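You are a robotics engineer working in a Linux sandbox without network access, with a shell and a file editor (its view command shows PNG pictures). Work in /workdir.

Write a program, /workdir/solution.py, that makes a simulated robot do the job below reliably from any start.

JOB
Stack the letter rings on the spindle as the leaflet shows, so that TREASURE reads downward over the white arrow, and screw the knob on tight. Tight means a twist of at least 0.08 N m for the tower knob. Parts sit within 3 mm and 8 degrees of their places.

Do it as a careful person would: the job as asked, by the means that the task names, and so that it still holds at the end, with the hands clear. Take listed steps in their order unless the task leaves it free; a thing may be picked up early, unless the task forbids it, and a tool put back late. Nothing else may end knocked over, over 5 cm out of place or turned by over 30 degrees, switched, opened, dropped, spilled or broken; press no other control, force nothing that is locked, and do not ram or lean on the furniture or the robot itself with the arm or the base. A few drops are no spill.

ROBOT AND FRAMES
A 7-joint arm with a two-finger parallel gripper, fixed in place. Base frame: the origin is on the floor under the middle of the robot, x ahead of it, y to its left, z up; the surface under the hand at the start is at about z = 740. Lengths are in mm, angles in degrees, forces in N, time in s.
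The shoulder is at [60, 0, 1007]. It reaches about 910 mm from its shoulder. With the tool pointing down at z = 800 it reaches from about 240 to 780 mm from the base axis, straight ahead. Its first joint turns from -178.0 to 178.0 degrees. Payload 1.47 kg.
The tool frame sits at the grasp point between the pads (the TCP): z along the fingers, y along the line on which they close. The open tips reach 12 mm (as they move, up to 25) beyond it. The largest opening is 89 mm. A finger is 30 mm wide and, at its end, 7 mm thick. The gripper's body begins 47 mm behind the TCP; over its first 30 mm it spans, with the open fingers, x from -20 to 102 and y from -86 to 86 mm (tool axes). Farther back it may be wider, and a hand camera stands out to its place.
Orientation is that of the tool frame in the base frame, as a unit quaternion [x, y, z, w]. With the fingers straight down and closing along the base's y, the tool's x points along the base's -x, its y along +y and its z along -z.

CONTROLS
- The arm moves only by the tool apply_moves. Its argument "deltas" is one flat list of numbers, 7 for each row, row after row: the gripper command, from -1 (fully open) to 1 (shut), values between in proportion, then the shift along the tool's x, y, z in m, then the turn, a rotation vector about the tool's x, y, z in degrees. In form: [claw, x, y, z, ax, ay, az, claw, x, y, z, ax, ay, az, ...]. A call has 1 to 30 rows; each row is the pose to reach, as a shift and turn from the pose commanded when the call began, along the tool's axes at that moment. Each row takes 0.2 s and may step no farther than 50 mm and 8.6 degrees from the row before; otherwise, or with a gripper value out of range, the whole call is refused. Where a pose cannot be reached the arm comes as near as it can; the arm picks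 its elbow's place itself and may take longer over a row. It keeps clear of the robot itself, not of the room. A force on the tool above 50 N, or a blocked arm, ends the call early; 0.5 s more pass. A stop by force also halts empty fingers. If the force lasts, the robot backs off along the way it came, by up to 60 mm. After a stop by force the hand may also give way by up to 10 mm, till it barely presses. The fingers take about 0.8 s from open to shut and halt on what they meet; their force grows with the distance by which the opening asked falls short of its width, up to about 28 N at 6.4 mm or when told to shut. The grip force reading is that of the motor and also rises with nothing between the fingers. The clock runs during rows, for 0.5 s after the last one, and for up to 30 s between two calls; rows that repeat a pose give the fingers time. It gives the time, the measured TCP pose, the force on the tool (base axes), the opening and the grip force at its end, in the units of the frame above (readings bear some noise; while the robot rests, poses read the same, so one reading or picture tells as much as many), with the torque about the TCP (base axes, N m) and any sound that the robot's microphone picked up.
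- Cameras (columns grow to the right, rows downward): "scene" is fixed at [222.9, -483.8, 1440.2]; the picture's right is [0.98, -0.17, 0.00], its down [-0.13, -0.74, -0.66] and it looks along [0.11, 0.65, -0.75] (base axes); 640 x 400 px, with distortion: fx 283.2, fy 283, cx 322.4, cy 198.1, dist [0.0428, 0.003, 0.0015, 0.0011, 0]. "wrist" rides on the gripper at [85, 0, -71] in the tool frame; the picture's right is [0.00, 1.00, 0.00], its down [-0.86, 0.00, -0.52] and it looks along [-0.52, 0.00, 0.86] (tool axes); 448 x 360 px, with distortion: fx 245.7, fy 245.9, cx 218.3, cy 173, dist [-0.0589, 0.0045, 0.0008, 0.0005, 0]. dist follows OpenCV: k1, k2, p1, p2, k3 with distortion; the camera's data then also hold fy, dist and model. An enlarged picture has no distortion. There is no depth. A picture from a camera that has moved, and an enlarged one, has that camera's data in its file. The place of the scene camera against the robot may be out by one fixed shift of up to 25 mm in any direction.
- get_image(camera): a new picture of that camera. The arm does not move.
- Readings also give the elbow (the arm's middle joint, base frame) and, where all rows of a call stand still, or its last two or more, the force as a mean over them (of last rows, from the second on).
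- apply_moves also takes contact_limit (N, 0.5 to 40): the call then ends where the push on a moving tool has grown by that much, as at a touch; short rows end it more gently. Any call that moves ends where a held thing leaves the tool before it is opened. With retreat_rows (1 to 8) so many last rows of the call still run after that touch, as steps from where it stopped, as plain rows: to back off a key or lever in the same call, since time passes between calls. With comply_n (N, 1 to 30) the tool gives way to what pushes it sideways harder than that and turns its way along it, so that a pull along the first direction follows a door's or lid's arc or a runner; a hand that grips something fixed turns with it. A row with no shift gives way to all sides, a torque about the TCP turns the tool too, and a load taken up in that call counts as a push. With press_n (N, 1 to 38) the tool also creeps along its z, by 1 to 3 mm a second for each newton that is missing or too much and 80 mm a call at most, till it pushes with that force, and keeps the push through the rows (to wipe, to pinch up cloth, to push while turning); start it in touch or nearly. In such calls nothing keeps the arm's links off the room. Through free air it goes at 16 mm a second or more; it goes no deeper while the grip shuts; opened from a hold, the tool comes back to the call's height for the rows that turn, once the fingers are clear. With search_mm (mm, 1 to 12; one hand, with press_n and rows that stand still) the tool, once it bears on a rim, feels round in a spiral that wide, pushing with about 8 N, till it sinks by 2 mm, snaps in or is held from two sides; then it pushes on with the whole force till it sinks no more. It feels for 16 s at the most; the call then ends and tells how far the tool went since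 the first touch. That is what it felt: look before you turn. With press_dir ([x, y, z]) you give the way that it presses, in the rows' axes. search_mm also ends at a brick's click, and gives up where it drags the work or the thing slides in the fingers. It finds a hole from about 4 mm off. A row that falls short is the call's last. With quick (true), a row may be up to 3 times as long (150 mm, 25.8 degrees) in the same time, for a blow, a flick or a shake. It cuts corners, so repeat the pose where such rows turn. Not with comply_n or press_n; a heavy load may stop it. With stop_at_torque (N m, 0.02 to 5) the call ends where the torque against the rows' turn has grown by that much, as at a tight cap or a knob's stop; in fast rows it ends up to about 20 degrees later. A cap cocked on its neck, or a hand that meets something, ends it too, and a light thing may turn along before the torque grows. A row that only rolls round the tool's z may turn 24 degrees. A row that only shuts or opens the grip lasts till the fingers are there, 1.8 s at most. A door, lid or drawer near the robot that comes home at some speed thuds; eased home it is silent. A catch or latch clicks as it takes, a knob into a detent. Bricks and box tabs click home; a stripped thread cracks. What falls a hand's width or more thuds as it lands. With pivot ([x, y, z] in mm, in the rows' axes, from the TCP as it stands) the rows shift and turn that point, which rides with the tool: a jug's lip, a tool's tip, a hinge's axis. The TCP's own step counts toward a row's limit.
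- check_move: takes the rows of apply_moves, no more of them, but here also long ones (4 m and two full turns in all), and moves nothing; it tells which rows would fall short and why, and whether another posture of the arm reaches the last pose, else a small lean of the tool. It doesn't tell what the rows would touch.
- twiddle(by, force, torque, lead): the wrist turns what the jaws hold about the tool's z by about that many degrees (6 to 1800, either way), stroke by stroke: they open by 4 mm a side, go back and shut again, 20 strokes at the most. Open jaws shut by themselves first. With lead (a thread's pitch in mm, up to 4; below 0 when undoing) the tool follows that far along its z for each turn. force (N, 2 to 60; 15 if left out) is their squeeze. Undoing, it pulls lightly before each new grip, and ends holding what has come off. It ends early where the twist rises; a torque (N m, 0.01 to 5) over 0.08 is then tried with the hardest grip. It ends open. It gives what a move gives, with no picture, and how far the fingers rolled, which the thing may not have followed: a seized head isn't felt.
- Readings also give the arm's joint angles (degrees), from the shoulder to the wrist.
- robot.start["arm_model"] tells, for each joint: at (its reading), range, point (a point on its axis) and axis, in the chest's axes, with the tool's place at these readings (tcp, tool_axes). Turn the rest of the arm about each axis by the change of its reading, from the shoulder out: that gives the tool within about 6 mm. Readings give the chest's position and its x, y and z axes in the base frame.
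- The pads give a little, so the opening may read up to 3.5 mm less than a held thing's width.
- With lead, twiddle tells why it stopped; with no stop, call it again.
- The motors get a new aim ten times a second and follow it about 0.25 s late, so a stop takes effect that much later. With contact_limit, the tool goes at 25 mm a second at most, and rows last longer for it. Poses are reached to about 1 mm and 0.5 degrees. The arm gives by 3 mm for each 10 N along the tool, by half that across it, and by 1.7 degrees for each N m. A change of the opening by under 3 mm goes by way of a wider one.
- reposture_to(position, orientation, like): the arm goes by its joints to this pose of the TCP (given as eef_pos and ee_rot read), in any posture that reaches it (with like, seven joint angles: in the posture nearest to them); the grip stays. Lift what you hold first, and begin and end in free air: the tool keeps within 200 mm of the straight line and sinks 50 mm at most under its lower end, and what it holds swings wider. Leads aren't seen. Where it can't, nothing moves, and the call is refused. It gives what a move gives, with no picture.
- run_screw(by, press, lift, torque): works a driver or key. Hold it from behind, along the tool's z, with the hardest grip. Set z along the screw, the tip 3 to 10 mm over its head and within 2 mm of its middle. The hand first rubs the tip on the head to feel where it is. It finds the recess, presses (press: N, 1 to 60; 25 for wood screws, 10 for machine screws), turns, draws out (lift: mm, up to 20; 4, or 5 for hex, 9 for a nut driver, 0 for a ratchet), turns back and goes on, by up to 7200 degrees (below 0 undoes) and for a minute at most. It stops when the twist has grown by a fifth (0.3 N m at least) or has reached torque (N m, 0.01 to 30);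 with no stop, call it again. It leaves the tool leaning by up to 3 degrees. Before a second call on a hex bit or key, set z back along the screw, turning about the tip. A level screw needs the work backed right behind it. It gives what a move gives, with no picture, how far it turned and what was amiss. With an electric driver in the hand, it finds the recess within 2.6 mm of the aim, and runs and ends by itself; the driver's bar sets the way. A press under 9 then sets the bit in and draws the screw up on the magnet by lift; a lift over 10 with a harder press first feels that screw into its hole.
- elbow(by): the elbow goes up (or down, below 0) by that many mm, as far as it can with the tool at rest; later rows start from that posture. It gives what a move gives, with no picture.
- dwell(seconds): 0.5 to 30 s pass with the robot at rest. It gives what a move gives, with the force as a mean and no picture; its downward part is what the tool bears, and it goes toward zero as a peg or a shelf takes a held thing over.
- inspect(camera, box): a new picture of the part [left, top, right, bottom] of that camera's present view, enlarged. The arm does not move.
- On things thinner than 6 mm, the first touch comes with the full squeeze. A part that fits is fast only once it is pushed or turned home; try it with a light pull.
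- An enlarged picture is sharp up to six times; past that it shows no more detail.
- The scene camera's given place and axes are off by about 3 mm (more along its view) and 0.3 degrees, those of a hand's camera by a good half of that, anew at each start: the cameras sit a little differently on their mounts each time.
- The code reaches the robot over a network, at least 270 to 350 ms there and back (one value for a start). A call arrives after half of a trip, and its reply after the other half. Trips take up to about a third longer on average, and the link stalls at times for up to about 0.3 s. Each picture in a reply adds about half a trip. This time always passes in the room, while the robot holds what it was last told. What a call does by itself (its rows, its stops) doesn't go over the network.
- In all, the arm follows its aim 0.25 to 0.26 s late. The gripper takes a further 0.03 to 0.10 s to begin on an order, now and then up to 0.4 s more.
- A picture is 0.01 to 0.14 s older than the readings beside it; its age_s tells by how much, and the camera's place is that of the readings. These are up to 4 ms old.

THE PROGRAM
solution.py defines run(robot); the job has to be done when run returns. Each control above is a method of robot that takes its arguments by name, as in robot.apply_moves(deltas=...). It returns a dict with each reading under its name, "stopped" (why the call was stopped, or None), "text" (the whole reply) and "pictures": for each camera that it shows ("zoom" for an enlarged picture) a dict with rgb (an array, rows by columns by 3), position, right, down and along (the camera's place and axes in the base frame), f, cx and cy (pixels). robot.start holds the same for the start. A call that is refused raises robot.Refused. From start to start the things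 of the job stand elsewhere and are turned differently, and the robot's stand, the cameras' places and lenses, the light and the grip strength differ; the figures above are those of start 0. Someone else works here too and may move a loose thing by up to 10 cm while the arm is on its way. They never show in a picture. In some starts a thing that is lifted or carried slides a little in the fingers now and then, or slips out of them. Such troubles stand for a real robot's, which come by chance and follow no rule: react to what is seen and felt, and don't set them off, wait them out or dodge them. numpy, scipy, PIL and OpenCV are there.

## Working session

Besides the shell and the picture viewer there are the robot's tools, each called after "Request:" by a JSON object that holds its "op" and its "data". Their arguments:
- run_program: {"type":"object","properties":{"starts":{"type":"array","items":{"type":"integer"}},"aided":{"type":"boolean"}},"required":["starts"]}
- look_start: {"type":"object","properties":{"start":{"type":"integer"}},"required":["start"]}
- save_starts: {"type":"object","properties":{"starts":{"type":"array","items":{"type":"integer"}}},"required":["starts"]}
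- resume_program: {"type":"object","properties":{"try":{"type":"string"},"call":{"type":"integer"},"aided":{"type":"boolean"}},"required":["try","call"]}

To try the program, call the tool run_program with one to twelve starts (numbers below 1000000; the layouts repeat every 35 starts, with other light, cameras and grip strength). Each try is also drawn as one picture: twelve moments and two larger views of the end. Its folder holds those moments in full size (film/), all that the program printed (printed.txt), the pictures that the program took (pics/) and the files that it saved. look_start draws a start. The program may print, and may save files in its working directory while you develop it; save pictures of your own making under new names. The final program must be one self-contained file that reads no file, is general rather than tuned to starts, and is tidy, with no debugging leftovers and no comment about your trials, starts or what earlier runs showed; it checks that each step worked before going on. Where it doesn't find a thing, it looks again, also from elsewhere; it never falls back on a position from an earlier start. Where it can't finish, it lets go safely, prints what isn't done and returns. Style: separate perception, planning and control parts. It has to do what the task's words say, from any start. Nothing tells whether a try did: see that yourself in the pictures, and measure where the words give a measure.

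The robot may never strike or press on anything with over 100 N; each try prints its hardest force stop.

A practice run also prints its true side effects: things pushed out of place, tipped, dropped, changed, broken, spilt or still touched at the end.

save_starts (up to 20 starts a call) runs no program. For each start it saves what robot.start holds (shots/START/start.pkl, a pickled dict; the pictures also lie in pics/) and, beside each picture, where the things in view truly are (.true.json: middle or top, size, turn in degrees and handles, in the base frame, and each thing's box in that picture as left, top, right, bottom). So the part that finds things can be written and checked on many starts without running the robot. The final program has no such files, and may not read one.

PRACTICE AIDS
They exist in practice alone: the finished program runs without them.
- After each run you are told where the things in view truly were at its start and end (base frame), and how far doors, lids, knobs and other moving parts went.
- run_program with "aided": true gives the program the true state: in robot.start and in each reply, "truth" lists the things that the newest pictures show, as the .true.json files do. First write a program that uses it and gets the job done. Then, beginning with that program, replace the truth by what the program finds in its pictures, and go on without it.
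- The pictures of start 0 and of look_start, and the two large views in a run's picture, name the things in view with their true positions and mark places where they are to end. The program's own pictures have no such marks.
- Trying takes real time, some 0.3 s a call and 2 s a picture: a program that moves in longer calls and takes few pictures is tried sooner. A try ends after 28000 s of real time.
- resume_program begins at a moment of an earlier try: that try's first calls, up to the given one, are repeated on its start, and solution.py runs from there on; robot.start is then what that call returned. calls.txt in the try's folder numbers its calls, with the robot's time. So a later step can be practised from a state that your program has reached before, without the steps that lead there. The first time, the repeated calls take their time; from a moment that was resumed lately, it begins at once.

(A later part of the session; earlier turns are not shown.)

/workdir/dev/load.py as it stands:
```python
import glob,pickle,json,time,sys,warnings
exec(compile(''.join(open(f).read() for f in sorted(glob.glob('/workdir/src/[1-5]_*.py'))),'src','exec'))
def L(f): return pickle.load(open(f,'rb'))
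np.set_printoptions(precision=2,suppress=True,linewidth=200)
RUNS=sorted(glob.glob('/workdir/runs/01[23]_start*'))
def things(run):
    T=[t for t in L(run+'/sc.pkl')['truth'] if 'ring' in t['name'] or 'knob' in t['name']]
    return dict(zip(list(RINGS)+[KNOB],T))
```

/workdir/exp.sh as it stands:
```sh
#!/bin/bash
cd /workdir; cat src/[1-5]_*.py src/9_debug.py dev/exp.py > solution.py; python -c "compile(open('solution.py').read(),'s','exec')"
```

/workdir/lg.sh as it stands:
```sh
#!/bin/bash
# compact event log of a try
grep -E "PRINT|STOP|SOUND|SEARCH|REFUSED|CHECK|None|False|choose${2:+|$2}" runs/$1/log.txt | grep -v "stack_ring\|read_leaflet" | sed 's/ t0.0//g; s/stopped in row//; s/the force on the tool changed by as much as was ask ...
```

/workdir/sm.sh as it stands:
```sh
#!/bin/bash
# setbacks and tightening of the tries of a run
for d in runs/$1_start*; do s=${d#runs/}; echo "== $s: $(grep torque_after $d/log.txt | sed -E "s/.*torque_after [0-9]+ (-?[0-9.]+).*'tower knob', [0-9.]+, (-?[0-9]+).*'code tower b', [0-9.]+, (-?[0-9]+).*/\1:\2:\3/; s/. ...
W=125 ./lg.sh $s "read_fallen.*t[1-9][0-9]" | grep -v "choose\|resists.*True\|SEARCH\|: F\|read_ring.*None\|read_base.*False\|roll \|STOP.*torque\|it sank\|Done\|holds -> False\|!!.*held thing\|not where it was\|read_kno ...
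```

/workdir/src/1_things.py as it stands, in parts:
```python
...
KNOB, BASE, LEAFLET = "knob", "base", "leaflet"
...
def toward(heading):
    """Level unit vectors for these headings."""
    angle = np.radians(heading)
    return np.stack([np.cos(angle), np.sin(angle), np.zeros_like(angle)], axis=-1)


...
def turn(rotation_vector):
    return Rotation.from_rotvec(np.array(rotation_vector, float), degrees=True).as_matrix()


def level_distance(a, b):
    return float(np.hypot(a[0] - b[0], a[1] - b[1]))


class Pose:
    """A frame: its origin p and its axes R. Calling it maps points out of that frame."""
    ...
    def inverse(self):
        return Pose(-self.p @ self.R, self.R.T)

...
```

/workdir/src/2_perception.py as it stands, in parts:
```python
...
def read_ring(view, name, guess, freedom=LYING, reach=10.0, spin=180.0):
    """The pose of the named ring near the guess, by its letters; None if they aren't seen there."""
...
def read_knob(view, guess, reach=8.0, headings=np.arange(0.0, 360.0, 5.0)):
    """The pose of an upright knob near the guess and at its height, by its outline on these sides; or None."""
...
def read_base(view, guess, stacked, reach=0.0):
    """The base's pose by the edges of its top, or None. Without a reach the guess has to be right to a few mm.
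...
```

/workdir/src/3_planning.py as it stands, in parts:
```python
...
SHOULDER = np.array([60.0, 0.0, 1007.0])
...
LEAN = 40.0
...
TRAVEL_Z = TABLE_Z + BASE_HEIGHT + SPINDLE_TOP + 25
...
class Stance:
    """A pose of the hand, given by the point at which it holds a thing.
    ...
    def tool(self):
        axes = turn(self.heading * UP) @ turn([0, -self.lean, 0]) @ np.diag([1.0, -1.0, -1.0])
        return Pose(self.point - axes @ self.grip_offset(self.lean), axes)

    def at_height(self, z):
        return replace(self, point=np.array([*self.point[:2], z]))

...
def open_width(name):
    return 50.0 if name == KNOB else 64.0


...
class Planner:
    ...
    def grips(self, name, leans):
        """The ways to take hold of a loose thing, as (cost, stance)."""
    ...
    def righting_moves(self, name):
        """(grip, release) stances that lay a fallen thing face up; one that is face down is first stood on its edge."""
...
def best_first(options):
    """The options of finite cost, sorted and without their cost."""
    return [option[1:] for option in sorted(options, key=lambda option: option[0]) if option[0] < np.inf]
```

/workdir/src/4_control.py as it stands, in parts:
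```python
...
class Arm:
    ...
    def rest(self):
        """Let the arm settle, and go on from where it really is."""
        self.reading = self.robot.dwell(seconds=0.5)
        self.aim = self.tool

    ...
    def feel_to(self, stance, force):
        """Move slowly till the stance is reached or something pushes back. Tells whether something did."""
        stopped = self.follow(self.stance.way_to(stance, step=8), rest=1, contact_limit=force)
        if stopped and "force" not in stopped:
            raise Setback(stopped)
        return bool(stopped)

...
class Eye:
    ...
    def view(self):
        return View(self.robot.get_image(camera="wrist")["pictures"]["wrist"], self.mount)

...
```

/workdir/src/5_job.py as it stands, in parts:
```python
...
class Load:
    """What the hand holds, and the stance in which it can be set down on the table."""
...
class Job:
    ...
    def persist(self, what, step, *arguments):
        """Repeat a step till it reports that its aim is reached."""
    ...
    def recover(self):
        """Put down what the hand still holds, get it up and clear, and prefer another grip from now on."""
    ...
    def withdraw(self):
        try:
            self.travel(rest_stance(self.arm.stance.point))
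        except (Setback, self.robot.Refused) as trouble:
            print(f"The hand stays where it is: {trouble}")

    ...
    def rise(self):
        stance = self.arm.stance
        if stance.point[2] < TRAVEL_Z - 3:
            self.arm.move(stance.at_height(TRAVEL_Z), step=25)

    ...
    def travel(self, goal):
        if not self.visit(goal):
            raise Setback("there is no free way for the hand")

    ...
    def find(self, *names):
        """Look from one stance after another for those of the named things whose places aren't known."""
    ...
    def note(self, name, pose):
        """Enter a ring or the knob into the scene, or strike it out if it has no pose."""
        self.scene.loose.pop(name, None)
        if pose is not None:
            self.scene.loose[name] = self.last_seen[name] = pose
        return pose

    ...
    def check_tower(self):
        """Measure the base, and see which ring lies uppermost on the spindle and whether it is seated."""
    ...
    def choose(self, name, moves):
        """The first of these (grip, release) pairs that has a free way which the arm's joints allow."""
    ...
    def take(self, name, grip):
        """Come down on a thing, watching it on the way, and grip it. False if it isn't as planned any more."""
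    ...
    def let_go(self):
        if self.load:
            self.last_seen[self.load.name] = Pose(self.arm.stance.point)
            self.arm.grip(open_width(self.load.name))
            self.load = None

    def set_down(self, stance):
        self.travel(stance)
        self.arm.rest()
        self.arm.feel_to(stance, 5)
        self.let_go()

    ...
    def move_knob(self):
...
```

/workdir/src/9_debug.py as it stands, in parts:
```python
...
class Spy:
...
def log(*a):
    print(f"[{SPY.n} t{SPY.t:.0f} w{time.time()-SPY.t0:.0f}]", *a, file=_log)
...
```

Request:
{"op": "run_program", "data": {"starts": [24,25,26,27,28,29,30,31,32,33,34,45]}}

```text
start 24: the program ran to its end; ended at 1006 s after 554 calls; force stops 0; side effects: none; picture: runs/027_start24/film.png
truly, at the start (base frame, mm): letter ring middle [532.0, 67.0, 746.0], turned -146.0 degrees; letter ring middle [470.0, 347.0, 746.0], turned -58.0 degrees; letter ring middle [651.0, 78.0, 746.0], turned -95.0 degrees; letter ring middle [711.0, 444.0, 746.0], turned -131.0 degrees; letter ring middle [382.0, 192.0, 746.0], turned 153.0 degrees; letter ring middle [546.0, 144.0, 746.0], turned -83.0 degrees; letter ring middle [489.0, 266.0, 746.0], turned -119.0 degrees; letter ring middle [389.0, 372.0, 746.0], turned 17.0 degrees; tower knob middle [726.0, 157.0, 749.0], turned 116.0 degrees; type block middle [480.0, -149.0, 756.0], turned -86.0 degrees; type block middle [536.0, -149.0, 756.0], turned -90.0 degrees; type block middle [592.0, -149.0, 756.0], turned -88.0 degrees; type block middle [480.0, -202.0, 756.0], turned -86.0 degrees; type block middle [536.0, -202.0, 756.0], turned -89.0 degrees; type block middle [592.0, -202.0, 756.0], turned -98.0 degrees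; type block middle [480.0, -255.0, 756.0], turned -93.0 degrees
truly, at the end (base frame, mm): letter ring middle [596.0, 299.0, 772.0], turned -91.0 degrees; letter ring middle [595.0, 299.0, 785.0], turned -90.0 degrees; letter ring middle [596.0, 299.0, 798.0], turned -90.0 degrees; letter ring middle [596.0, 299.0, 811.0], turned -90.0 degrees; letter ring middle [596.0, 299.0, 824.0], turned -90.0 degrees; letter ring middle [595.0, 299.0, 837.0], turned -91.0 degrees; letter ring middle [595.0, 299.0, 850.0], turned -91.0 degrees; letter ring middle [595.0, 299.0, 863.0], turned -91.0 degrees; tower knob middle [596.0, 299.0, 881.0], turned 120.0 degrees; code tower base middle [596.0, 299.0, 811.0], turned -91.0 degrees
Done: TREASURE stands over the arrow and the knob is tight.

start 25: the program ran to its end; ended at 961 s after 526 calls; force stops 0; side effects: none; picture: runs/027_start25/film.png
truly, at the start (base frame, mm): letter ring middle [429.0, 121.0, 746.0], turned -94.0 degrees; letter ring middle [571.0, 396.0, 746.0], turned 129.0 degrees; letter ring middle [495.0, 237.0, 746.0], turned 36.0 degrees; letter ring middle [594.0, 545.0, 746.0], turned -45.0 degrees; letter ring middle [409.0, 238.0, 746.0], turned 72.0 degrees; letter ring middle [695.0, 107.0, 746.0], turned 179.0 degrees; letter ring middle [500.0, -29.0, 746.0], turned 172.0 degrees; letter ring middle [475.0, 554.0, 746.0], turned -101.0 degrees; tower knob middle [721.0, 198.0, 749.0], turned 70.0 degrees
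truly, at the end (base frame, mm): letter ring middle [596.0, 249.0, 772.0], turned -91.0 degrees; letter ring middle [596.0, 249.0, 785.0], turned -91.0 degrees; letter ring middle [596.0, 249.0, 798.0], turned -91.0 degrees; letter ring middle [596.0, 249.0, 811.0], turned -90.0 degrees; letter ring middle [596.0, 250.0, 824.0], turned -90.0 degrees; letter ring middle [596.0, 249.0, 837.0], turned -90.0 degrees; letter ring middle [596.0, 249.0, 850.0], turned -90.0 degrees; letter ring middle [596.0, 250.0, 863.0], turned -90.0 degrees; tower knob middle [596.0, 249.0, 881.0], turned -70.0 degrees; code tower base middle [596.0, 249.0, 811.0], turned -90.0 degrees
Done: TREASURE stands over the arrow and the knob is tight.

start 26: the program ran to its end; ended at 980 s after 540 calls; force stops 0; side effects: none; picture: runs/027_start26/film.png
truly, at the start (base frame, mm): letter ring middle [468.0, 345.0, 746.0], turned -53.0 degrees; letter ring middle [554.0, 462.0, 746.0], turned 90.0 degrees; letter ring middle [605.0, 155.0, 746.0], turned 126.0 degrees; letter ring middle [562.0, 625.0, 746.0], turned 112.0 degrees; letter ring middle [714.0, 173.0, 746.0], turned -85.0 degrees; letter ring middle [575.0, 68.0, 746.0], turned 19.0 degrees; letter ring middle [521.0, 202.0, 746.0], turned 135.0 degrees; letter ring middle [653.0, 442.0, 746.0], turned 134.0 degrees; tower knob middle [721.0, 2.0, 749.0], turned 140.0 degrees; code tower base middle [645.0, 300.0, 811.0], turned -90.0 degrees
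truly, at the end (base frame, mm): letter ring middle [645.0, 298.0, 772.0], turned -95.0 degrees; letter ring middle [645.0, 298.0, 785.0], turned -92.0 degrees; letter ring middle [645.0, 298.0, 798.0], turned -92.0 degrees; letter ring middle [645.0, 298.0, 811.0], turned -92.0 degrees; letter ring middle [645.0, 298.0, 824.0], turned -92.0 degrees; letter ring middle [645.0, 298.0, 837.0], turned -92.0 degrees; letter ring middle [645.0, 298.0, 850.0], turned -92.0 degrees; letter ring middle [645.0, 298.0, 863.0], turned -92.0 degrees; tower knob middle [645.0, 298.0, 881.0], turned -56.0 degrees; code tower base middle [645.0, 298.0, 811.0], turned -92.0 degrees
Done: TREASURE stands over the arrow and the knob is tight.

start 27: the program ran to its end; ended at 901 s after 491 calls; force stops 0; side effects: none; picture: runs/027_start27/film.png
truly, at the start (base frame, mm): letter ring middle [390.0, 60.0, 746.0], turned -143.0 degrees; letter ring middle [355.0, 291.0, 746.0], turned 90.0 degrees; letter ring middle [538.0, 63.0, 746.0], turned 124.0 degrees; letter ring middle [421.0, 148.0, 746.0], turned 101.0 degrees; letter ring middle [718.0, 175.0, 746.0], turned -82.0 degrees; letter ring middle [725.0, -81.0, 746.0], turned -135.0 degrees; letter ring middle [547.0, -39.0, 746.0], turned -107.0 degrees; letter ring middle [379.0, 392.0, 746.0], turned -138.0 degrees; tower knob middle [667.0, 298.0, 749.0], turned 21.0 degrees; code tower base middle [595.0, 200.0, 811.0], turned -90.0 degrees
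truly, at the end (base frame, mm): letter ring middle [596.0, 200.0, 772.0], turned -92.0 degrees; letter ring middle [596.0, 199.0, 785.0], turned -92.0 degrees; letter ring middle [596.0, 199.0, 798.0], turned -92.0 degrees; letter ring middle [596.0, 199.0, 811.0], turned -92.0 degrees; letter ring middle [596.0, 199.0, 824.0], turned -92.0 degrees; letter ring middle [596.0, 199.0, 837.0], turned -92.0 degrees; letter ring middle [596.0, 199.0, 850.0], turned -92.0 degrees; letter ring middle [596.0, 199.0, 863.0], turned -92.0 degrees; tower knob middle [596.0, 200.0, 881.0], turned 149.0 degrees; code tower base middle [596.0, 200.0, 811.0], turned -92.0 degrees
Done: TREASURE stands over the arrow and the knob is tight.

start 28: the program ran to its end; ended at 808 s after 437 calls; force stops 0; side effects: none; picture: runs/027_start28/film.png
truly, at the start (base frame, mm): letter ring middle [387.0, 33.0, 746.0], turned -104.0 degrees; letter ring middle [618.0, -33.0, 746.0], turned 113.0 degrees; letter ring middle [709.0, -70.0, 746.0], turned 149.0 degrees; letter ring middle [707.0, 87.0, 746.0], turned -111.0 degrees; letter ring middle [652.0, 328.0, 746.0], turned -17.0 degrees; letter ring middle [696.0, -205.0, 746.0], turned 140.0 degrees; letter ring middle [652.0, 216.0, 746.0], turned 153.0 degrees; letter ring middle [487.0, 240.0, 746.0], turned -177.0 degrees; tower knob middle [582.0, -124.0, 749.0], turned -105.0 degrees; code tower base middle [595.0, 100.0, 811.0], turned -90.0 degrees
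truly, at the end (base frame, mm): letter ring middle [595.0, 100.0, 772.0], turned -90.0 degrees; letter ring middle [595.0, 101.0, 785.0], turned -90.0 degrees; letter ring middle [595.0, 101.0, 798.0], turned -90.0 degrees; letter ring middle [595.0, 101.0, 811.0], turned -90.0 degrees; letter ring middle [595.0, 101.0, 824.0], turned -90.0 degrees; letter ring middle [595.0, 100.0, 837.0], turned -90.0 degrees; letter ring middle [595.0, 100.0, 850.0], turned -90.0 degrees; letter ring middle [595.0, 100.0, 863.0], turned -90.0 degrees; tower knob middle [595.0, 100.0, 881.0], turned 60.0 degrees; code tower base middle [595.0, 100.0, 811.0], turned -91.0 degrees; leaflet middle [865.0, 107.0, 873.0], turned -90.0 degrees
Done: TREASURE stands over the arrow and the knob is tight.

start 29: the program ran to its end; ended at 817 s after 465 calls; force stops 0; side effects: none; picture: runs/027_start29/film.png
truly, at the start (base frame, mm): letter ring middle [683.0, 262.0, 746.0], turned 157.0 degrees; letter ring middle [399.0, 135.0, 746.0], turned -166.0 degrees; letter ring middle [711.0, 48.0, 746.0], turned -176.0 degrees; letter ring middle [461.0, 39.0, 746.0], turned 151.0 degrees; letter ring middle [606.0, 299.0, 746.0], turned 162.0 degrees; letter ring middle [534.0, -6.0, 746.0], turned -90.0 degrees; letter ring middle [622.0, -25.0, 746.0], turned 163.0 degrees; letter ring middle [715.0, 184.0, 746.0], turned -5.0 degrees; tower knob middle [467.0, 184.0, 749.0], turned 172.0 degrees; code tower base middle [595.0, 100.0, 811.0], turned -90.0 degrees
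truly, at the end (base frame, mm): letter ring middle [595.0, 100.0, 772.0], turned -90.0 degrees; letter ring middle [595.0, 100.0, 785.0], turned -90.0 degrees; letter ring middle [595.0, 100.0, 798.0], turned -90.0 degrees; letter ring middle [595.0, 100.0, 811.0], turned -90.0 degrees; letter ring middle [595.0, 100.0, 824.0], turned -90.0 degrees; letter ring middle [595.0, 100.0, 837.0], turned -90.0 degrees; letter ring middle [595.0, 100.0, 850.0], turned -90.0 degrees; letter ring middle [595.0, 100.0, 863.0], turned -90.0 degrees; tower knob middle [595.0, 100.0, 881.0], turned -38.0 degrees; code tower base middle [595.0, 100.0, 811.0], turned -90.0 degrees; leaflet middle [873.0, 100.0, 873.0], turned -89.0 degrees
Done: TREASURE stands over the arrow and the knob is tight.

start 30: the program ran to its end; ended at 831 s after 438 calls; force stops 0; side effects: none; picture: runs/027_start30/film.png
truly, at the start (base frame, mm): letter ring middle [662.0, 330.0, 746.0], turned -176.0 degrees; letter ring middle [466.0, 233.0, 746.0], turned -78.0 degrees; letter ring middle [511.0, -41.0, 746.0], turned -50.0 degrees; letter ring middle [571.0, 468.0, 746.0], turned -101.0 degrees; letter ring middle [705.0, 192.0, 746.0], turned 42.0 degrees; letter ring middle [659.0, 38.0, 746.0], turned 83.0 degrees; letter ring middle [549.0, 331.0, 746.0], turned 95.0 degrees; letter ring middle [697.0, 414.0, 746.0], turned -95.0 degrees; tower knob middle [485.0, 80.0, 749.0], turned 139.0 degrees; code tower base middle [595.0, 200.0, 811.0], turned -90.0 degrees
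truly, at the end (base frame, mm): letter ring middle [595.0, 200.0, 772.0], turned -90.0 degrees; letter ring middle [596.0, 199.0, 785.0], turned -90.0 degrees; letter ring middle [595.0, 200.0, 798.0], turned -90.0 degrees; letter ring middle [595.0, 199.0, 811.0], turned -90.0 degrees; letter ring middle [595.0, 199.0, 824.0], turned -90.0 degrees; letter ring middle [595.0, 199.0, 837.0], turned -90.0 degrees; letter ring middle [596.0, 199.0, 850.0], turned -90.0 degrees; letter ring middle [596.0, 199.0, 863.0], turned -90.0 degrees; tower knob middle [595.0, 199.0, 881.0], turned -75.0 degrees; code tower base middle [595.0, 199.0, 811.0], turned -91.0 degrees
Done: TREASURE stands over the arrow and the knob is tight.

start 31: the program ran to its end; ended at 1006 s after 546 calls; force stops 0; side effects: none; picture: runs/027_start31/film.png
truly, at the start (base frame, mm): letter ring middle [567.0, 351.0, 746.0], turned -51.0 degrees; letter ring middle [702.0, 321.0, 746.0], turned 103.0 degrees; letter ring middle [680.0, 78.0, 746.0], turned 59.0 degrees; letter ring middle [613.0, 505.0, 746.0], turned -3.0 degrees; letter ring middle [468.0, 106.0, 746.0], turned -94.0 degrees; letter ring middle [760.0, 169.0, 746.0], turned 89.0 degrees; letter ring middle [792.0, -59.0, 746.0], turned 15.0 degrees; letter ring middle [435.0, 376.0, 746.0], turned 103.0 degrees; tower knob middle [655.0, -30.0, 749.0], turned 132.0 degrees; type block middle [530.0, -302.0, 756.0], turned -86.0 degrees; type block middle [530.0, -249.0, 756.0], turned -86.0 degrees; type block middle [530.0, -355.0, 756.0], turned -93.0 degrees; type block middle [586.0, -302.0, 756.0], turned -89.0 degrees; type block middle [586.0, -249.0, 756.0], turned -90.0 degrees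; type block middle [586.0, -355.0, 756.0], turned -98.0 degrees; type block middle [642.0, -302.0, 756.0], turned -98.0 degrees
truly, at the end (base frame, mm): letter ring middle [646.0, 200.0, 772.0], turned -91.0 degrees; letter ring middle [646.0, 199.0, 785.0], turned -91.0 degrees; letter ring middle [646.0, 200.0, 798.0], turned -91.0 degrees; letter ring middle [646.0, 199.0, 811.0], turned -91.0 degrees; letter ring middle [646.0, 199.0, 824.0], turned -91.0 degrees; letter ring middle [646.0, 199.0, 837.0], turned -91.0 degrees; letter ring middle [646.0, 199.0, 850.0], turned -91.0 degrees; letter ring middle [646.0, 199.0, 863.0], turned -91.0 degrees; tower knob middle [646.0, 199.0, 881.0], turned -67.0 degrees; code tower base middle [646.0, 199.0, 811.0], turned -91.0 degrees
Done: TREASURE stands over the arrow and the knob is tight.

start 32: the program ran to its end; ended at 816 s after 430 calls; force stops 0; side effects: none; picture: runs/027_start32/film.png
truly, at the start (base frame, mm): letter ring middle [627.0, 335.0, 746.0], turned 100.0 degrees; letter ring middle [492.0, 233.0, 746.0], turned 110.0 degrees; letter ring middle [548.0, -39.0, 746.0], turned 125.0 degrees; letter ring middle [717.0, 403.0, 746.0], turned 166.0 degrees; letter ring middle [639.0, 409.0, 746.0], turned -93.0 degrees; letter ring middle [638.0, 61.0, 746.0], turned -160.0 degrees; letter ring middle [482.0, 119.0, 746.0], turned -147.0 degrees; letter ring middle [506.0, 379.0, 746.0], turned 125.0 degrees; tower knob middle [743.0, 26.0, 749.0], turned -115.0 degrees; code tower base middle [645.0, 200.0, 811.0], turned -90.0 degrees
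truly, at the end (base frame, mm): letter ring middle [646.0, 200.0, 772.0], turned -91.0 degrees; letter ring middle [646.0, 200.0, 785.0], turned -91.0 degrees; letter ring middle [646.0, 200.0, 798.0], turned -91.0 degrees; letter ring middle [647.0, 200.0, 811.0], turned -91.0 degrees; letter ring middle [646.0, 201.0, 824.0], turned -91.0 degrees; letter ring middle [647.0, 200.0, 837.0], turned -91.0 degrees; letter ring middle [647.0, 200.0, 850.0], turned -91.0 degrees; letter ring middle [646.0, 201.0, 863.0], turned -91.0 degrees; tower knob middle [646.0, 200.0, 881.0], turned 43.0 degrees; code tower base middle [646.0, 200.0, 811.0], turned -91.0 degrees
Done: TREASURE stands over the arrow and the knob is tight.

start 33: the program ran to its end; ended at 955 s after 522 calls; force stops 0; side effects: none; picture: runs/027_start33/film.png
truly, at the start (base frame, mm): letter ring middle [664.0, 69.0, 746.0], turned -9.0 degrees; letter ring middle [626.0, 337.0, 746.0], turned 26.0 degrees; letter ring middle [395.0, 58.0, 746.0], turned -104.0 degrees; letter ring middle [711.0, 266.0, 746.0], turned 116.0 degrees; letter ring middle [388.0, 264.0, 746.0], turned 109.0 degrees; letter ring middle [513.0, 47.0, 746.0], turned -39.0 degrees; letter ring middle [676.0, -41.0, 746.0], turned 118.0 degrees; letter ring middle [469.0, 151.0, 746.0], turned 174.0 degrees; tower knob middle [725.0, 99.0, 749.0], turned 169.0 degrees; type block middle [480.0, -249.0, 756.0], turned -86.0 degrees; type block middle [536.0, -249.0, 756.0], turned -90.0 degrees; code tower base middle [595.0, 200.0, 811.0], turned -90.0 degrees
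truly, at the end (base frame, mm): letter ring middle [596.0, 200.0, 772.0], turned -90.0 degrees; letter ring middle [596.0, 200.0, 785.0], turned -92.0 degrees; letter ring middle [596.0, 199.0, 798.0], turned -91.0 degrees; letter ring middle [596.0, 200.0, 811.0], turned -89.0 degrees; letter ring middle [596.0, 200.0, 824.0], turned -89.0 degrees; letter ring middle [595.0, 200.0, 837.0], turned -90.0 degrees; letter ring middle [596.0, 200.0, 850.0], turned -90.0 degrees; letter ring middle [596.0, 200.0, 863.0], turned -90.0 degrees; tower knob middle [596.0, 200.0, 881.0], turned 176.0 degrees; code tower base middle [596.0, 200.0, 811.0], turned -91.0 degrees
Done: TREASURE stands over the arrow and the knob is tight.

start 34: the program ran to its end; ended at 803 s after 432 calls; force stops 0; side effects: none; picture: runs/027_start34/film.png
truly, at the start (base frame, mm): letter ring middle [512.0, 117.0, 746.0], turned -130.0 degrees; letter ring middle [603.0, 187.0, 746.0], turned 122.0 degrees; letter ring middle [674.0, 97.0, 746.0], turned 131.0 degrees; letter ring middle [496.0, 217.0, 746.0], turned -2.0 degrees; letter ring middle [450.0, 475.0, 746.0], turned 62.0 degrees; letter ring middle [714.0, 378.0, 746.0], turned 171.0 degrees; letter ring middle [545.0, 445.0, 746.0], turned -20.0 degrees; letter ring middle [664.0, 463.0, 746.0], turned -7.0 degrees; tower knob middle [564.0, -13.0, 749.0], turned 61.0 degrees; code tower base middle [595.0, 300.0, 811.0], turned -90.0 degrees
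truly, at the end (base frame, mm): letter ring middle [596.0, 300.0, 772.0], turned -89.0 degrees; letter ring middle [595.0, 300.0, 785.0], turned -90.0 degrees; letter ring middle [596.0, 300.0, 798.0], turned -90.0 degrees; letter ring middle [596.0, 300.0, 811.0], turned -89.0 degrees; letter ring middle [596.0, 300.0, 824.0], turned -89.0 degrees; letter ring middle [596.0, 300.0, 837.0], turned -89.0 degrees; letter ring middle [596.0, 300.0, 850.0], turned -89.0 degrees; letter ring middle [596.0, 300.0, 863.0], turned -89.0 degrees; tower knob middle [596.0, 300.0, 881.0], turned -130.0 degrees; code tower base middle [596.0, 300.0, 811.0], turned -90.0 degrees
Done: TREASURE stands over the arrow and the knob is tight.

start 45: the program ran to its end; ended at 951 s after 538 calls; force stops 0; side effects: none; picture: runs/027_start45/film.png
truly, at the start (base frame, mm): letter ring middle [695.0, 225.0, 746.0], turned 172.0 degrees; letter ring middle [471.0, 352.0, 746.0], turned -171.0 degrees; letter ring middle [335.0, 159.0, 746.0], turned 136.0 degrees; letter ring middle [352.0, 428.0, 746.0], turned -143.0 degrees; letter ring middle [392.0, 240.0, 746.0], turned -161.0 degrees; letter ring middle [621.0, 103.0, 746.0], turned -71.0 degrees; letter ring middle [454.0, 122.0, 746.0], turned -15.0 degrees; letter ring middle [549.0, 359.0, 746.0], turned -134.0 degrees; tower knob middle [670.0, 383.0, 749.0], turned -1.0 degrees; code tower base middle [595.0, 250.0, 811.0], turned -90.0 degrees
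truly, at the end (base frame, mm): letter ring middle [595.0, 250.0, 772.0], turned -90.0 degrees; letter ring middle [595.0, 250.0, 785.0], turned -91.0 degrees; letter ring middle [595.0, 250.0, 798.0], turned -93.0 degrees; letter ring middle [595.0, 250.0, 811.0], turned -90.0 degrees; letter ring middle [595.0, 250.0, 824.0], turned -90.0 degrees; letter ring middle [595.0, 251.0, 837.0], turned -90.0 degrees; letter ring middle [595.0, 251.0, 850.0], turned -90.0 degrees; letter ring middle [595.0, 250.0, 863.0], turned -89.0 degrees; tower knob middle [595.0, 250.0, 881.0], turned 90.0 degrees; code tower base middle [595.0, 250.0, 811.0], turned -90.0 degrees
Done: TREASURE stands over the arrow and the knob is tight.
```

```bash
cd /workdir; ./sm.sh 027 | cut -c1-190; for d in runs/027_*; do echo -n "${d#runs/027_start}: slips $(grep -c 'STOP.*held thing left' $d/log.txt) thuds $(grep -c 'thud' $d/log.txt) moved $(grep -c 'not where it was\|take .* False' $d/log.txt) | "; done
```

```text
== 027_start24: [456 t872 w1529] torque_after 1.5 .02 screwed 2144 [461 t878 w1578] torque_after 1.5 .02 screwed 2144 [466 t885 w1626] torque_after 1.5 -.00 screwed 2144 [471 t892 w1679] tor
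[117 t203] !! stack the teal ring: the ring has tilted in the fingers
[225 t414] STOP 10: the held thing left the tool; the commanded pose is [475.3, 280.9, 814.3] [1.7, -0.7, 0.9] [0.02, 0.13, 0
== 027_start25: [453 t862 w1446] torque_after 1.5 .05 screwed 2139 [458 t868 w1482] torque_after 1.5 .06 screwed 2139 [463 t875 w1528] torque_after 1.5 .09 screwed 2139 [468 t881 w1560] torq
== 027_start26: [442 t848 w1435] torque_after 1.5 .02 screwed 2139 [447 t854 w1482] torque_after 1.5 .04 screwed 2139 [452 t861 w1532] torque_after 1.5 .05 screwed 2139 [457 t868 w1581] torq
== 027_start27: [393 t765 w1411] torque_after 1.5 -.01 screwed 2139 [398 t772 w1459] torque_after 1.5 .01 screwed 2139 [403 t779 w1500] torque_after 1.5 .03 screwed 2139 [408 t786 w1533] tor
== 027_start28: [399 t755 w1473] torque_after 1.5 .10 screwed 2151 [404 t762 w1528] torque_after 1.5 .10 screwed 2151 [409 t768 w1578] torque_after 1.5 .11 screwed 2151 [414 t775 w1638] torq
== 027_start29: [367 t687 w1273] torque_after 1.5 .01 screwed 2137 [372 t694 w1322] torque_after 1.5 .00 screwed 2137 [377 t700 w1374] torque_after 1.5 .00 screwed 2137 [382 t707 w1418] torq
== 027_start30: [385 t753 w1322] torque_after 1.5 .08 screwed 2146 [390 t760 w1385] torque_after 1.5 .09 screwed 2146 [395 t767 w1447] torque_after 1.5 .08 screwed 2146 [400 t774 w1501] torq
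== 027_start31: [443 t864 w1529] torque_after 1.5 .02 screwed 2140 [448 t871 w1584] torque_after 1.5 .03 screwed 2140 [453 t878 w1629] torque_after 1.5 .03 screwed 2140 [458 t884 w1671] torq
== 027_start32: [387 t756 w1404] torque_after 1.5 .09 screwed 2150 [392 t763 w1450] torque_after 1.5 .07 screwed 2150 [397 t769 w1488] torque_after 1.5 .11 screwed 2150 [402 t776 w1525] torq
== 027_start33: [419 t818 w1465] torque_after 1.5 .04 screwed 2139 [424 t824 w1506] torque_after 1.5 -.06 screwed 2139 [429 t831 w1553] torque_after 1.5 -.02 screwed 2139 [434 t837 w1607] to
[149 t279] STOP 10: the held thing left the tool; the commanded pose is [702.2, 246.7, 929.7] [-1.3, -0.8, 0.4] [0.04, 0.03, 
== 027_start34: [394 t749 w1191] torque_after 1.5 .11 screwed 2150 [399 t756 w1231] torque_after 1.5 .10 screwed 2150 [404 t762 w1273] torque_after 1.5 .12 screwed 2150 [409 t769 w1315] torq
== 027_start45: [460 t848 w1479] torque_after 1.5 .05 screwed 2147 [465 t855 w1516] torque_after 1.5 .02 screwed 2147 [470 t861 w1559] torque_after 1.5 .03 screwed 2147 [475 t867 w1598] torq
24: slips 1 thuds 0 moved 1 | 25: slips 0 thuds 0 moved 1 | 26: slips 0 thuds 0 moved 0 | 27: slips 0 thuds 0 moved 0 | 28: slips 0 thuds 0 moved 1 | 29: slips 0 thuds 0 moved 0 | 30: slips 0 thuds 0 moved 1 | 31: slips 0 thuds 0 moved 1 | 32: slips 0 thuds 0 moved 0 | 33: slips 1 thuds 0 moved 0 | 34: slips 0 thuds 0 moved 0 | 45: slips 0 thuds 0 moved 0 | 
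```

View /workdir/runs/027_start24/film.png

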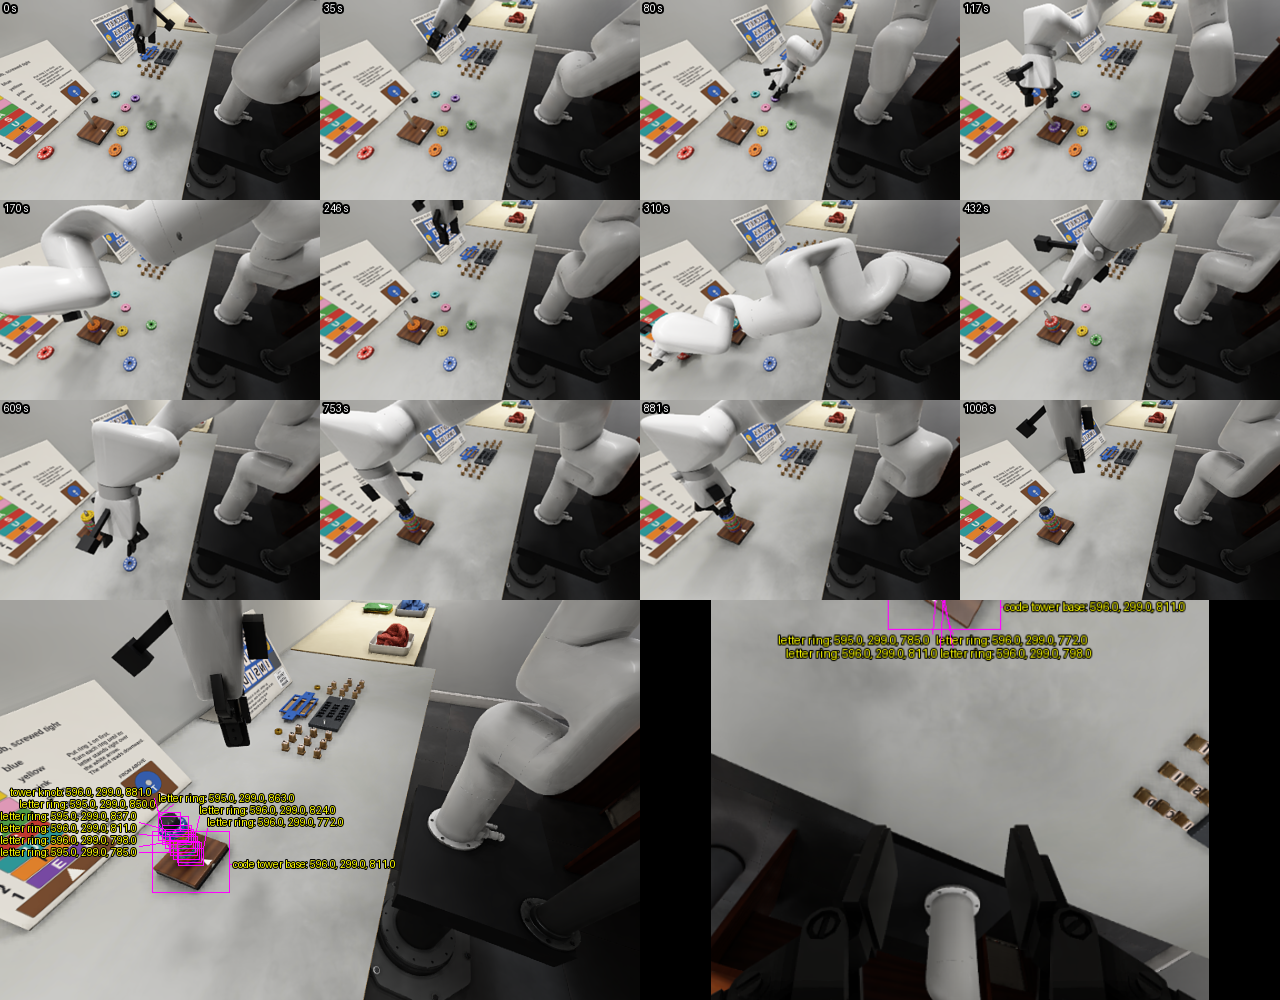

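```bash
cd /workdir; cat > sm.sh <<'E'
#!/bin/bash
# setbacks and tightening of the tries of a run
for d in runs/$1_start*; do s=${d#runs/}; echo "== $s: $(grep torque_after $d/log.txt | awk '{printf "%d ", $6*100+($6<0?-.5:.5); e=$8} END {print "@" e}')"
W=125 ./lg.sh $s "read_fallen.*t[1-9][0-9]" | grep -v "choose\|resists.*True\|SEARCH\|: F\|read_ring.*None\|read_base.*False\|roll \|STOP.*torque\|it sank\|Done\|holds -> False\|!!.*held thing\|not where it was\|read_knob.*None"; done
E
./sm.sh 027 | grep "^=="; ls runs | sed 's/_start.*//' | uniq -c | tr '\n' ' '; grep -l "read_fallen.* t[1-9][0-9]" runs/*/log.txt | tr '\n' ' '
```

```text
== 027_start24: 3 2 -1 4 0 2 5 3 1 4 -1 2 -5 -5 3 4 7 2 8 16 @2144
== 027_start25: 5 7 10 9 9 10 9 11 9 12 14 12 8 12 18 @2139
== 027_start26: 2 4 6 7 5 3 5 6 5 3 0 2 1 2 -8 8 6 6 8 40 @2139
== 027_start27: -1 1 3 2 -6 -6 2 -4 3 3 5 7 9 3 9 11 7 8 6 18 @2139
== 027_start28: 11 11 12 11 14 13 12 34 @2151
== 027_start29: 2 1 1 -3 -2 5 1 1 2 3 5 9 9 3 1 7 8 8 11 32 @2137
== 027_start30: 9 9 9 10 11 11 9 12 12 12 20 @2146
== 027_start31: 3 3 3 3 5 4 5 6 7 7 6 5 4 2 2 -6 -8 1 2 6 23 @2140
== 027_start32: 10 8 12 11 13 14 9 11 28 @2150
== 027_start33: 4 -6 -3 2 -2 3 4 2 5 5 6 1 -9 0 3 3 4 4 8 8 18 @2139
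== 027_start34: 12 10 13 9 13 14 14 28 @2150
== 027_start45: 6 2 4 5 5 2 2 -6 2 -2 -2 3 6 5 11 20 @2147
      1 004       1 005       1 006       1 007       1 008       1 009       1 010       1 012       8 013       1 014       1 015       1 016       1 017       3 018       5 019      10 020      12 021       8 022       1 023       1 024      12 025       1 026      12 027 
```

```bash
cd /workdir; ls dev; for r in 014 015 016 017 018 019; do for d in runs/${r}_*; do echo "== $d $(wc -l < $d/solution.py) lines; $(ls $d | tr '\n' ' ' | cut -c1-100)"; done; done; grep -h "read_fallen" runs/0{18,19,20,21,22,25,27}*/log.txt | sed -E 's/.*read_fallen ([a-z]+) -> (None|P\[[^]]*\] h[-0-9.]+ t([0-9.]+)).*/\1 \3/' | awk '{k=($1=="knob")?"knob":"ring"; print k, ($2==""?"None":($2<8?"flat":$2))}' | sort | uniq -c
```

```text
cells.pkl
exp.py
glyph1.py
glyph2.py
glyph3.py
glyphs.pkl
kin.py
leaf1.py
load.py
meas1.py
mont.py
pm.py
q.py
qplot.py
t_al.py
t_arm.py
t_col.py
t_fall.py
t_fit.py
t_kin.py
t_knob.py
t_knob2.py
t_p9.py
t_plan.py
t_plan35.py
t_rel.py
t_right.py
t_surv.py
v_f.py
v_mask.py
xlib.py
== runs/014_start0 1422 lines; calls.txt film.png log.txt printed.txt solution.py 
== runs/015_start0 1439 lines; calls.txt film.png log.txt printed.txt solution.py 
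== runs/016_start0 1442 lines; calls.txt film.png log.txt printed.txt solution.py 
== runs/017_start0 1432 lines; calls.txt film.png log.txt printed.txt solution.py 
== runs/018_start0 1449 lines; calls.txt film.png log.txt printed.txt q.txt solution.py 
== runs/018_start15 1449 lines; calls.txt film.png log.txt printed.txt q.txt solution.py 
== runs/018_start9 1449 lines; calls.txt film.png log.txt printed.txt q.txt solution.py 
== runs/019_start1 1590 lines; calls.txt f01.pkl f02.pkl f03.pkl f04.pkl f05.pkl f06.pkl f07.pkl f08.pkl film film.png log.txt pics
== runs/019_start15 1590 lines; calls.txt f01.pkl film film.png log.txt pics printed.txt q.txt solution.py 
== runs/019_start19 1590 lines; calls.txt f01.pkl f02.pkl f03.pkl film film.png log.txt pics printed.txt q.txt solution.py 
== runs/019_start26 1590 lines; calls.txt film film.png log.txt pics printed.txt q.txt solution.py 
== runs/019_start9 1590 lines; calls.txt f01.pkl f02.pkl f03.pkl f04.pkl f05.pkl f06.pkl f07.pkl film film.png log.txt pics printed
      1 knob 9.2
     97 knob flat
      3 ring flat
```

```bash
cd /workdir; sed -n '/development only/,$p' runs/019_start1/solution.py | tail -62 | cut -c1-220; head -c 1500 dev/t_fall.py; echo ......; head -c 1500 dev/t_right.py
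```

```text
_print = print
def print(*a, **k):
    if "file" in k or not str(a[0]).startswith("Setback"): _print(*a, **k)
    if "file" not in k: log("PRINT", *a)
def run(robot):
    global SPY
    SPY = Spy(robot)
    Job(SPY).run()
    log("END")

def run(robot):
    global SPY
    SPY = Spy(robot); J = Job(SPY); arm, sc, pl = J.arm, J.scene, J.planner
    J.persist("a", J.survey); J.persist("b", J.calibrate); J.persist("c", J.measure_base)
    rng = np.random.default_rng(int(abs(sc.loose[KNOB].p[1])))
    count = [0]
    def true_of(name):
        others = [p.p for n, p in sc.loose.items() if n != name]
        T = [t for t in SPY.truth if ("knob" if name == KNOB else "ring") in t["name"] and (name == KNOB or all(np.linalg.norm(t["centre"] - p) > 7 for p in others))]
        return T[0] if len(T) == 1 else None
    def shoot(name, point, tag):
        J.untwist()
        J.travel(pl.views_of(point)[0].at_height(TRAVEL_Z + 90))
        v = J.eye.view(); t = true_of(name)
        log("RESULT", tag, name, t)
        if t is None: return None
        p = np.array(t["centre"]); pics = [v.picture]
        for s in pl.views_of(p)[:1] + pl.views_round(p):
            J.travel(s); pics.append(J.eye.close_up(J.eye.view(), p, 45).picture)
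        count[0] += 1
        pickle.dump(dict(name=name, truth=t, pics=pics, mount=J.eye.mount, tag=tag, base=(sc.base.p, sc.base.heading), all=SPY.truth,
                         pose=(sc.loose[name].p, sc.loose[name].R) if name in sc.loose else None), open(f"f{count[0]:02d}.pkl", "wb"))
        return t
    def blind(name):
        thing = sc.loose[name]
        grip, release = J.choose(pl.righting_moves(name))
        arm.width = open_width(name); J.travel(grip.at_height(TRAVEL_Z))
        log("touch", arm.feel_to(grip, 5)); arm.grip(0.0); J.held = (name, grip); del sc.loose[name]
        log("opening", arm.opening)
        J.set_down(release)
        sc.loose[name] = release.tool * grip.tool.inverse() * thing
        J.rise(); log("RECKONED", show(sc.loose[name]))
    names = list(RINGS); rng.shuffle(names)
    for name in (names[0], KNOB):
        try:
            sc.loose[name] = sc.loose[name] * Pose([0, 0, 0], turn([180, 0, 0]))
            for k in range(2):
                blind(name); shoot(name, sc.loose[name].p, f"tip{k}")
        except (Setback, SPY.Refused) as e:
            log("FAILED", name, e); J.recover()
    for k, name in enumerate(names[1:7]):
        try:
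            grip = best_first(list(pl.grips(name, (LEAN, 0.0))))[0][0]
            if not J.take(name, grip) and not J.take(name, best_first(list(pl.grips(name, (LEAN, 0.0))))[0][0]): continue
            side = toward(rng.uniform(0, 360))
            target = [sc.base.p + side * 66, sc.base.p - side * 45, sc.base.p + side * 11, sc.loose[names[7]].p + side * 25, grip.point, grip.point][k]
            s = Stance(target, float(rng.uniform(-40, 40)), LEAN if k < 4 or grip.lean == 0 else float(rng.uniform(-20, 10))).at_height(TRAVEL_Z)
            J.travel(s); J.let_go(); arm.rest()
            t = shoot(name, target, f"drop{k}")
            if t: sc.loose[name] = Pose(t["centre"])
        except (Setback, SPY.Refused, IndexError) as e:
            log("FAILED", name, repr(e)); J.recover()
exec(open('/workdir/dev/load.py').read())
rng=np.random.default_rng(0)
for f in sorted(glob.glob('/workdir/runs/0[12]*_start*/f[0-9][0-9].pkl')):
    d=L(f); t=d['truth']; n=d['name']; full=View(d['pics'][0],d['mount']); views=[View(p,d['mount'],full) for p in d['pics'][1:]]
    c=np.array(t['centre']); P=[(int(level_distance(p,c)),)*2 for p in patches_of(full,n)]
    t0=time.time(); pose=read_fallen(views,n,c+rng.normal(0,6,3))
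    if pose is None: print(f[-16:],n,'NONE'); continue
    ends=[pose,pose*Pose([0,0,0],turn([180,0,0]))]
    info=[(round(faces_camera(v,e)*s,2),bool(looks_like_top(v,n,e))) for s,e in zip((1,-1),ends) for v in views if faces_camera(v,e)>0.2]
    print(f[-14:-4],n,t['tilt'],round(pose.tilt),pose.p-c,f'{time.time()-t0:.1f}s',' '.join(f'{a}{"TB"[not b]}' for a,b in info),sorted(P,key=lambda x:x[1])[:4],len(P))
......
exec(open('dev/load.py').read())
for run in RUNS[:9:2]:
    T=things(run); sc=Scene(); pl=Planner(sc)
    sc.loose={n:Pose.level(np.array(t['centre'])+[0,0,.5*(n!=KNOB)],t['yaw']-90) for n,t in T.items()}
    sc.base,_=read_base(View(L(f'{run}/b0.pkl')),Pose([*L(f'{run}/b0.pkl')['state']['eef_pos'][:2],765]),0,30)
    r=read_leaflet(View(L(f'{run}/v1.pkl'))) or read_leaflet(View(L(f'{run}/v0.pkl')))
    if r is None: continue
    sc.leaflet,sc.order=r; out=[]; t0=time.time()
    for n in ('purple','red','pink',KNOB):
        keep=sc.loose[n]; sc.loose[n]=keep*Pose([0,0,0],turn([180,0,0]))
        for k in range(2):
            M=pl.righting_moves(n)
            if not M: out.append(n+' NONE'); break
            g,r=M[0]; sc.loose[n]=r.tool*g.tool.inverse()*sc.loose[n]
            out.append(f'{n[:3]} l{g.lean:.0f}>{r.lean:.0f} s{g.swivel:.0f}>{r.swivel:.0f} z{sc.loose[n].p[2]:.1f} t{sc.loose[n].tilt:.0f}')
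        sc.loose[n]=keep
    print(run[-7:],' | '.join(out),[len(pl.views_round(p.p)) for p in sc.loose.values()],round(time.time()-t0,1))
```

```bash
cd /workdir; cat > dev/exp.py <<'E'

def run(robot):
    global SPY
    SPY = Spy(robot); J = Job(SPY); arm, sc, pl = J.arm, J.scene, J.planner
    J.persist("a", J.survey); J.persist("b", J.calibrate); J.persist("c", J.measure_base)
    seed = int(abs(SPY.start["eef_pos"][1]) * 10); rng = np.random.default_rng(seed)
    def truth(name):
        J.eye.view()
        return [(t["centre"], t["tilt"]) for t in SPY.truth if ("knob" if name == KNOB else "ring") in t["name"] and (t["tilt"] > 3 or t["centre"][2] > 750)]
    def blind(name):
        thing = sc.loose[name]
        grip, release = J.choose(name, pl.righting_moves(name))
        arm.width = open_width(name); J.travel(grip); arm.rest()
        arm.feel_to(grip, 5); arm.grip(0.0); J.load = Load(name, release); del sc.loose[name]
        J.set_down(release)
        sc.loose[name] = release.tool * grip.tool.inverse() * thing
        J.rise()
    def mess(name, how):
        log("PRINT MESS", name, how)
        J.find(name)
        if how in ("edge", "down"):
            sc.loose[name] = sc.loose[name] * Pose([0, 0, 0], turn([180, 0, 0]))
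            for k in range(1 + (how == "down")): blind(name)
            J.last_seen[name] = Pose(sc.loose[name].p + [*rng.uniform(-30, 30, 2), 100]); J.note(name, None)
        else:
            for _ in range(3):
                grip = best_first(list(pl.grips(name, (LEAN,) if name != KNOB else (0.0, 20.0))))[0][0]
                if J.take(name, grip): break
            side = toward(rng.uniform(90, 270)); others = [p.p for n, p in sc.loose.items() if n != KNOB]
            other = min(others, key=lambda p: abs(level_distance(p, SHOULDER) - 480))
            target = {"baseedge": sc.base.p + side * 60, "basetop": sc.base.p + side * 40, "spindle": sc.base.p + side * rng.uniform(6, 20), "ring": other + side * 25}[how]
            J.travel(Stance(target, float(rng.uniform(-40, 40)), grip.lean).at_height(TRAVEL_Z)); J.let_go(); arm.rest()
        log("PRINT MESSED", truth(name)); J.recover(); pl.tried.clear()
    hows = ["edge", "down", "baseedge", "basetop", "spindle", "ring"]
    try:
        for k, how in enumerate(rng.permutation(hows)[:4]):
            try: mess(sc.order[k], how)
            except (Setback, SPY.Refused, IndexError) as e: log("PRINT MESSFAIL", repr(e)); J.recover()
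            J.persist(f"stack {sc.order[k]}", J.stack_rings, k + 1); log("PRINT OK", sc.order[k], how)
    except Unfinished as e: log("PRINT UNFINISHED", e)
    try:
        how = rng.choice(hows)
        try: mess(KNOB, how)
        except (Setback, SPY.Refused, IndexError) as e: log("PRINT MESSFAIL", repr(e)); J.recover()
        J.persist("knob", lambda: J.check_tower() or J.move_knob() or J.screwed); log("PRINT OK knob", how)
    except Unfinished as e: log("PRINT UNFINISHED", e)
    J.withdraw()
E
./exp.sh
```

```text
(no output)
```

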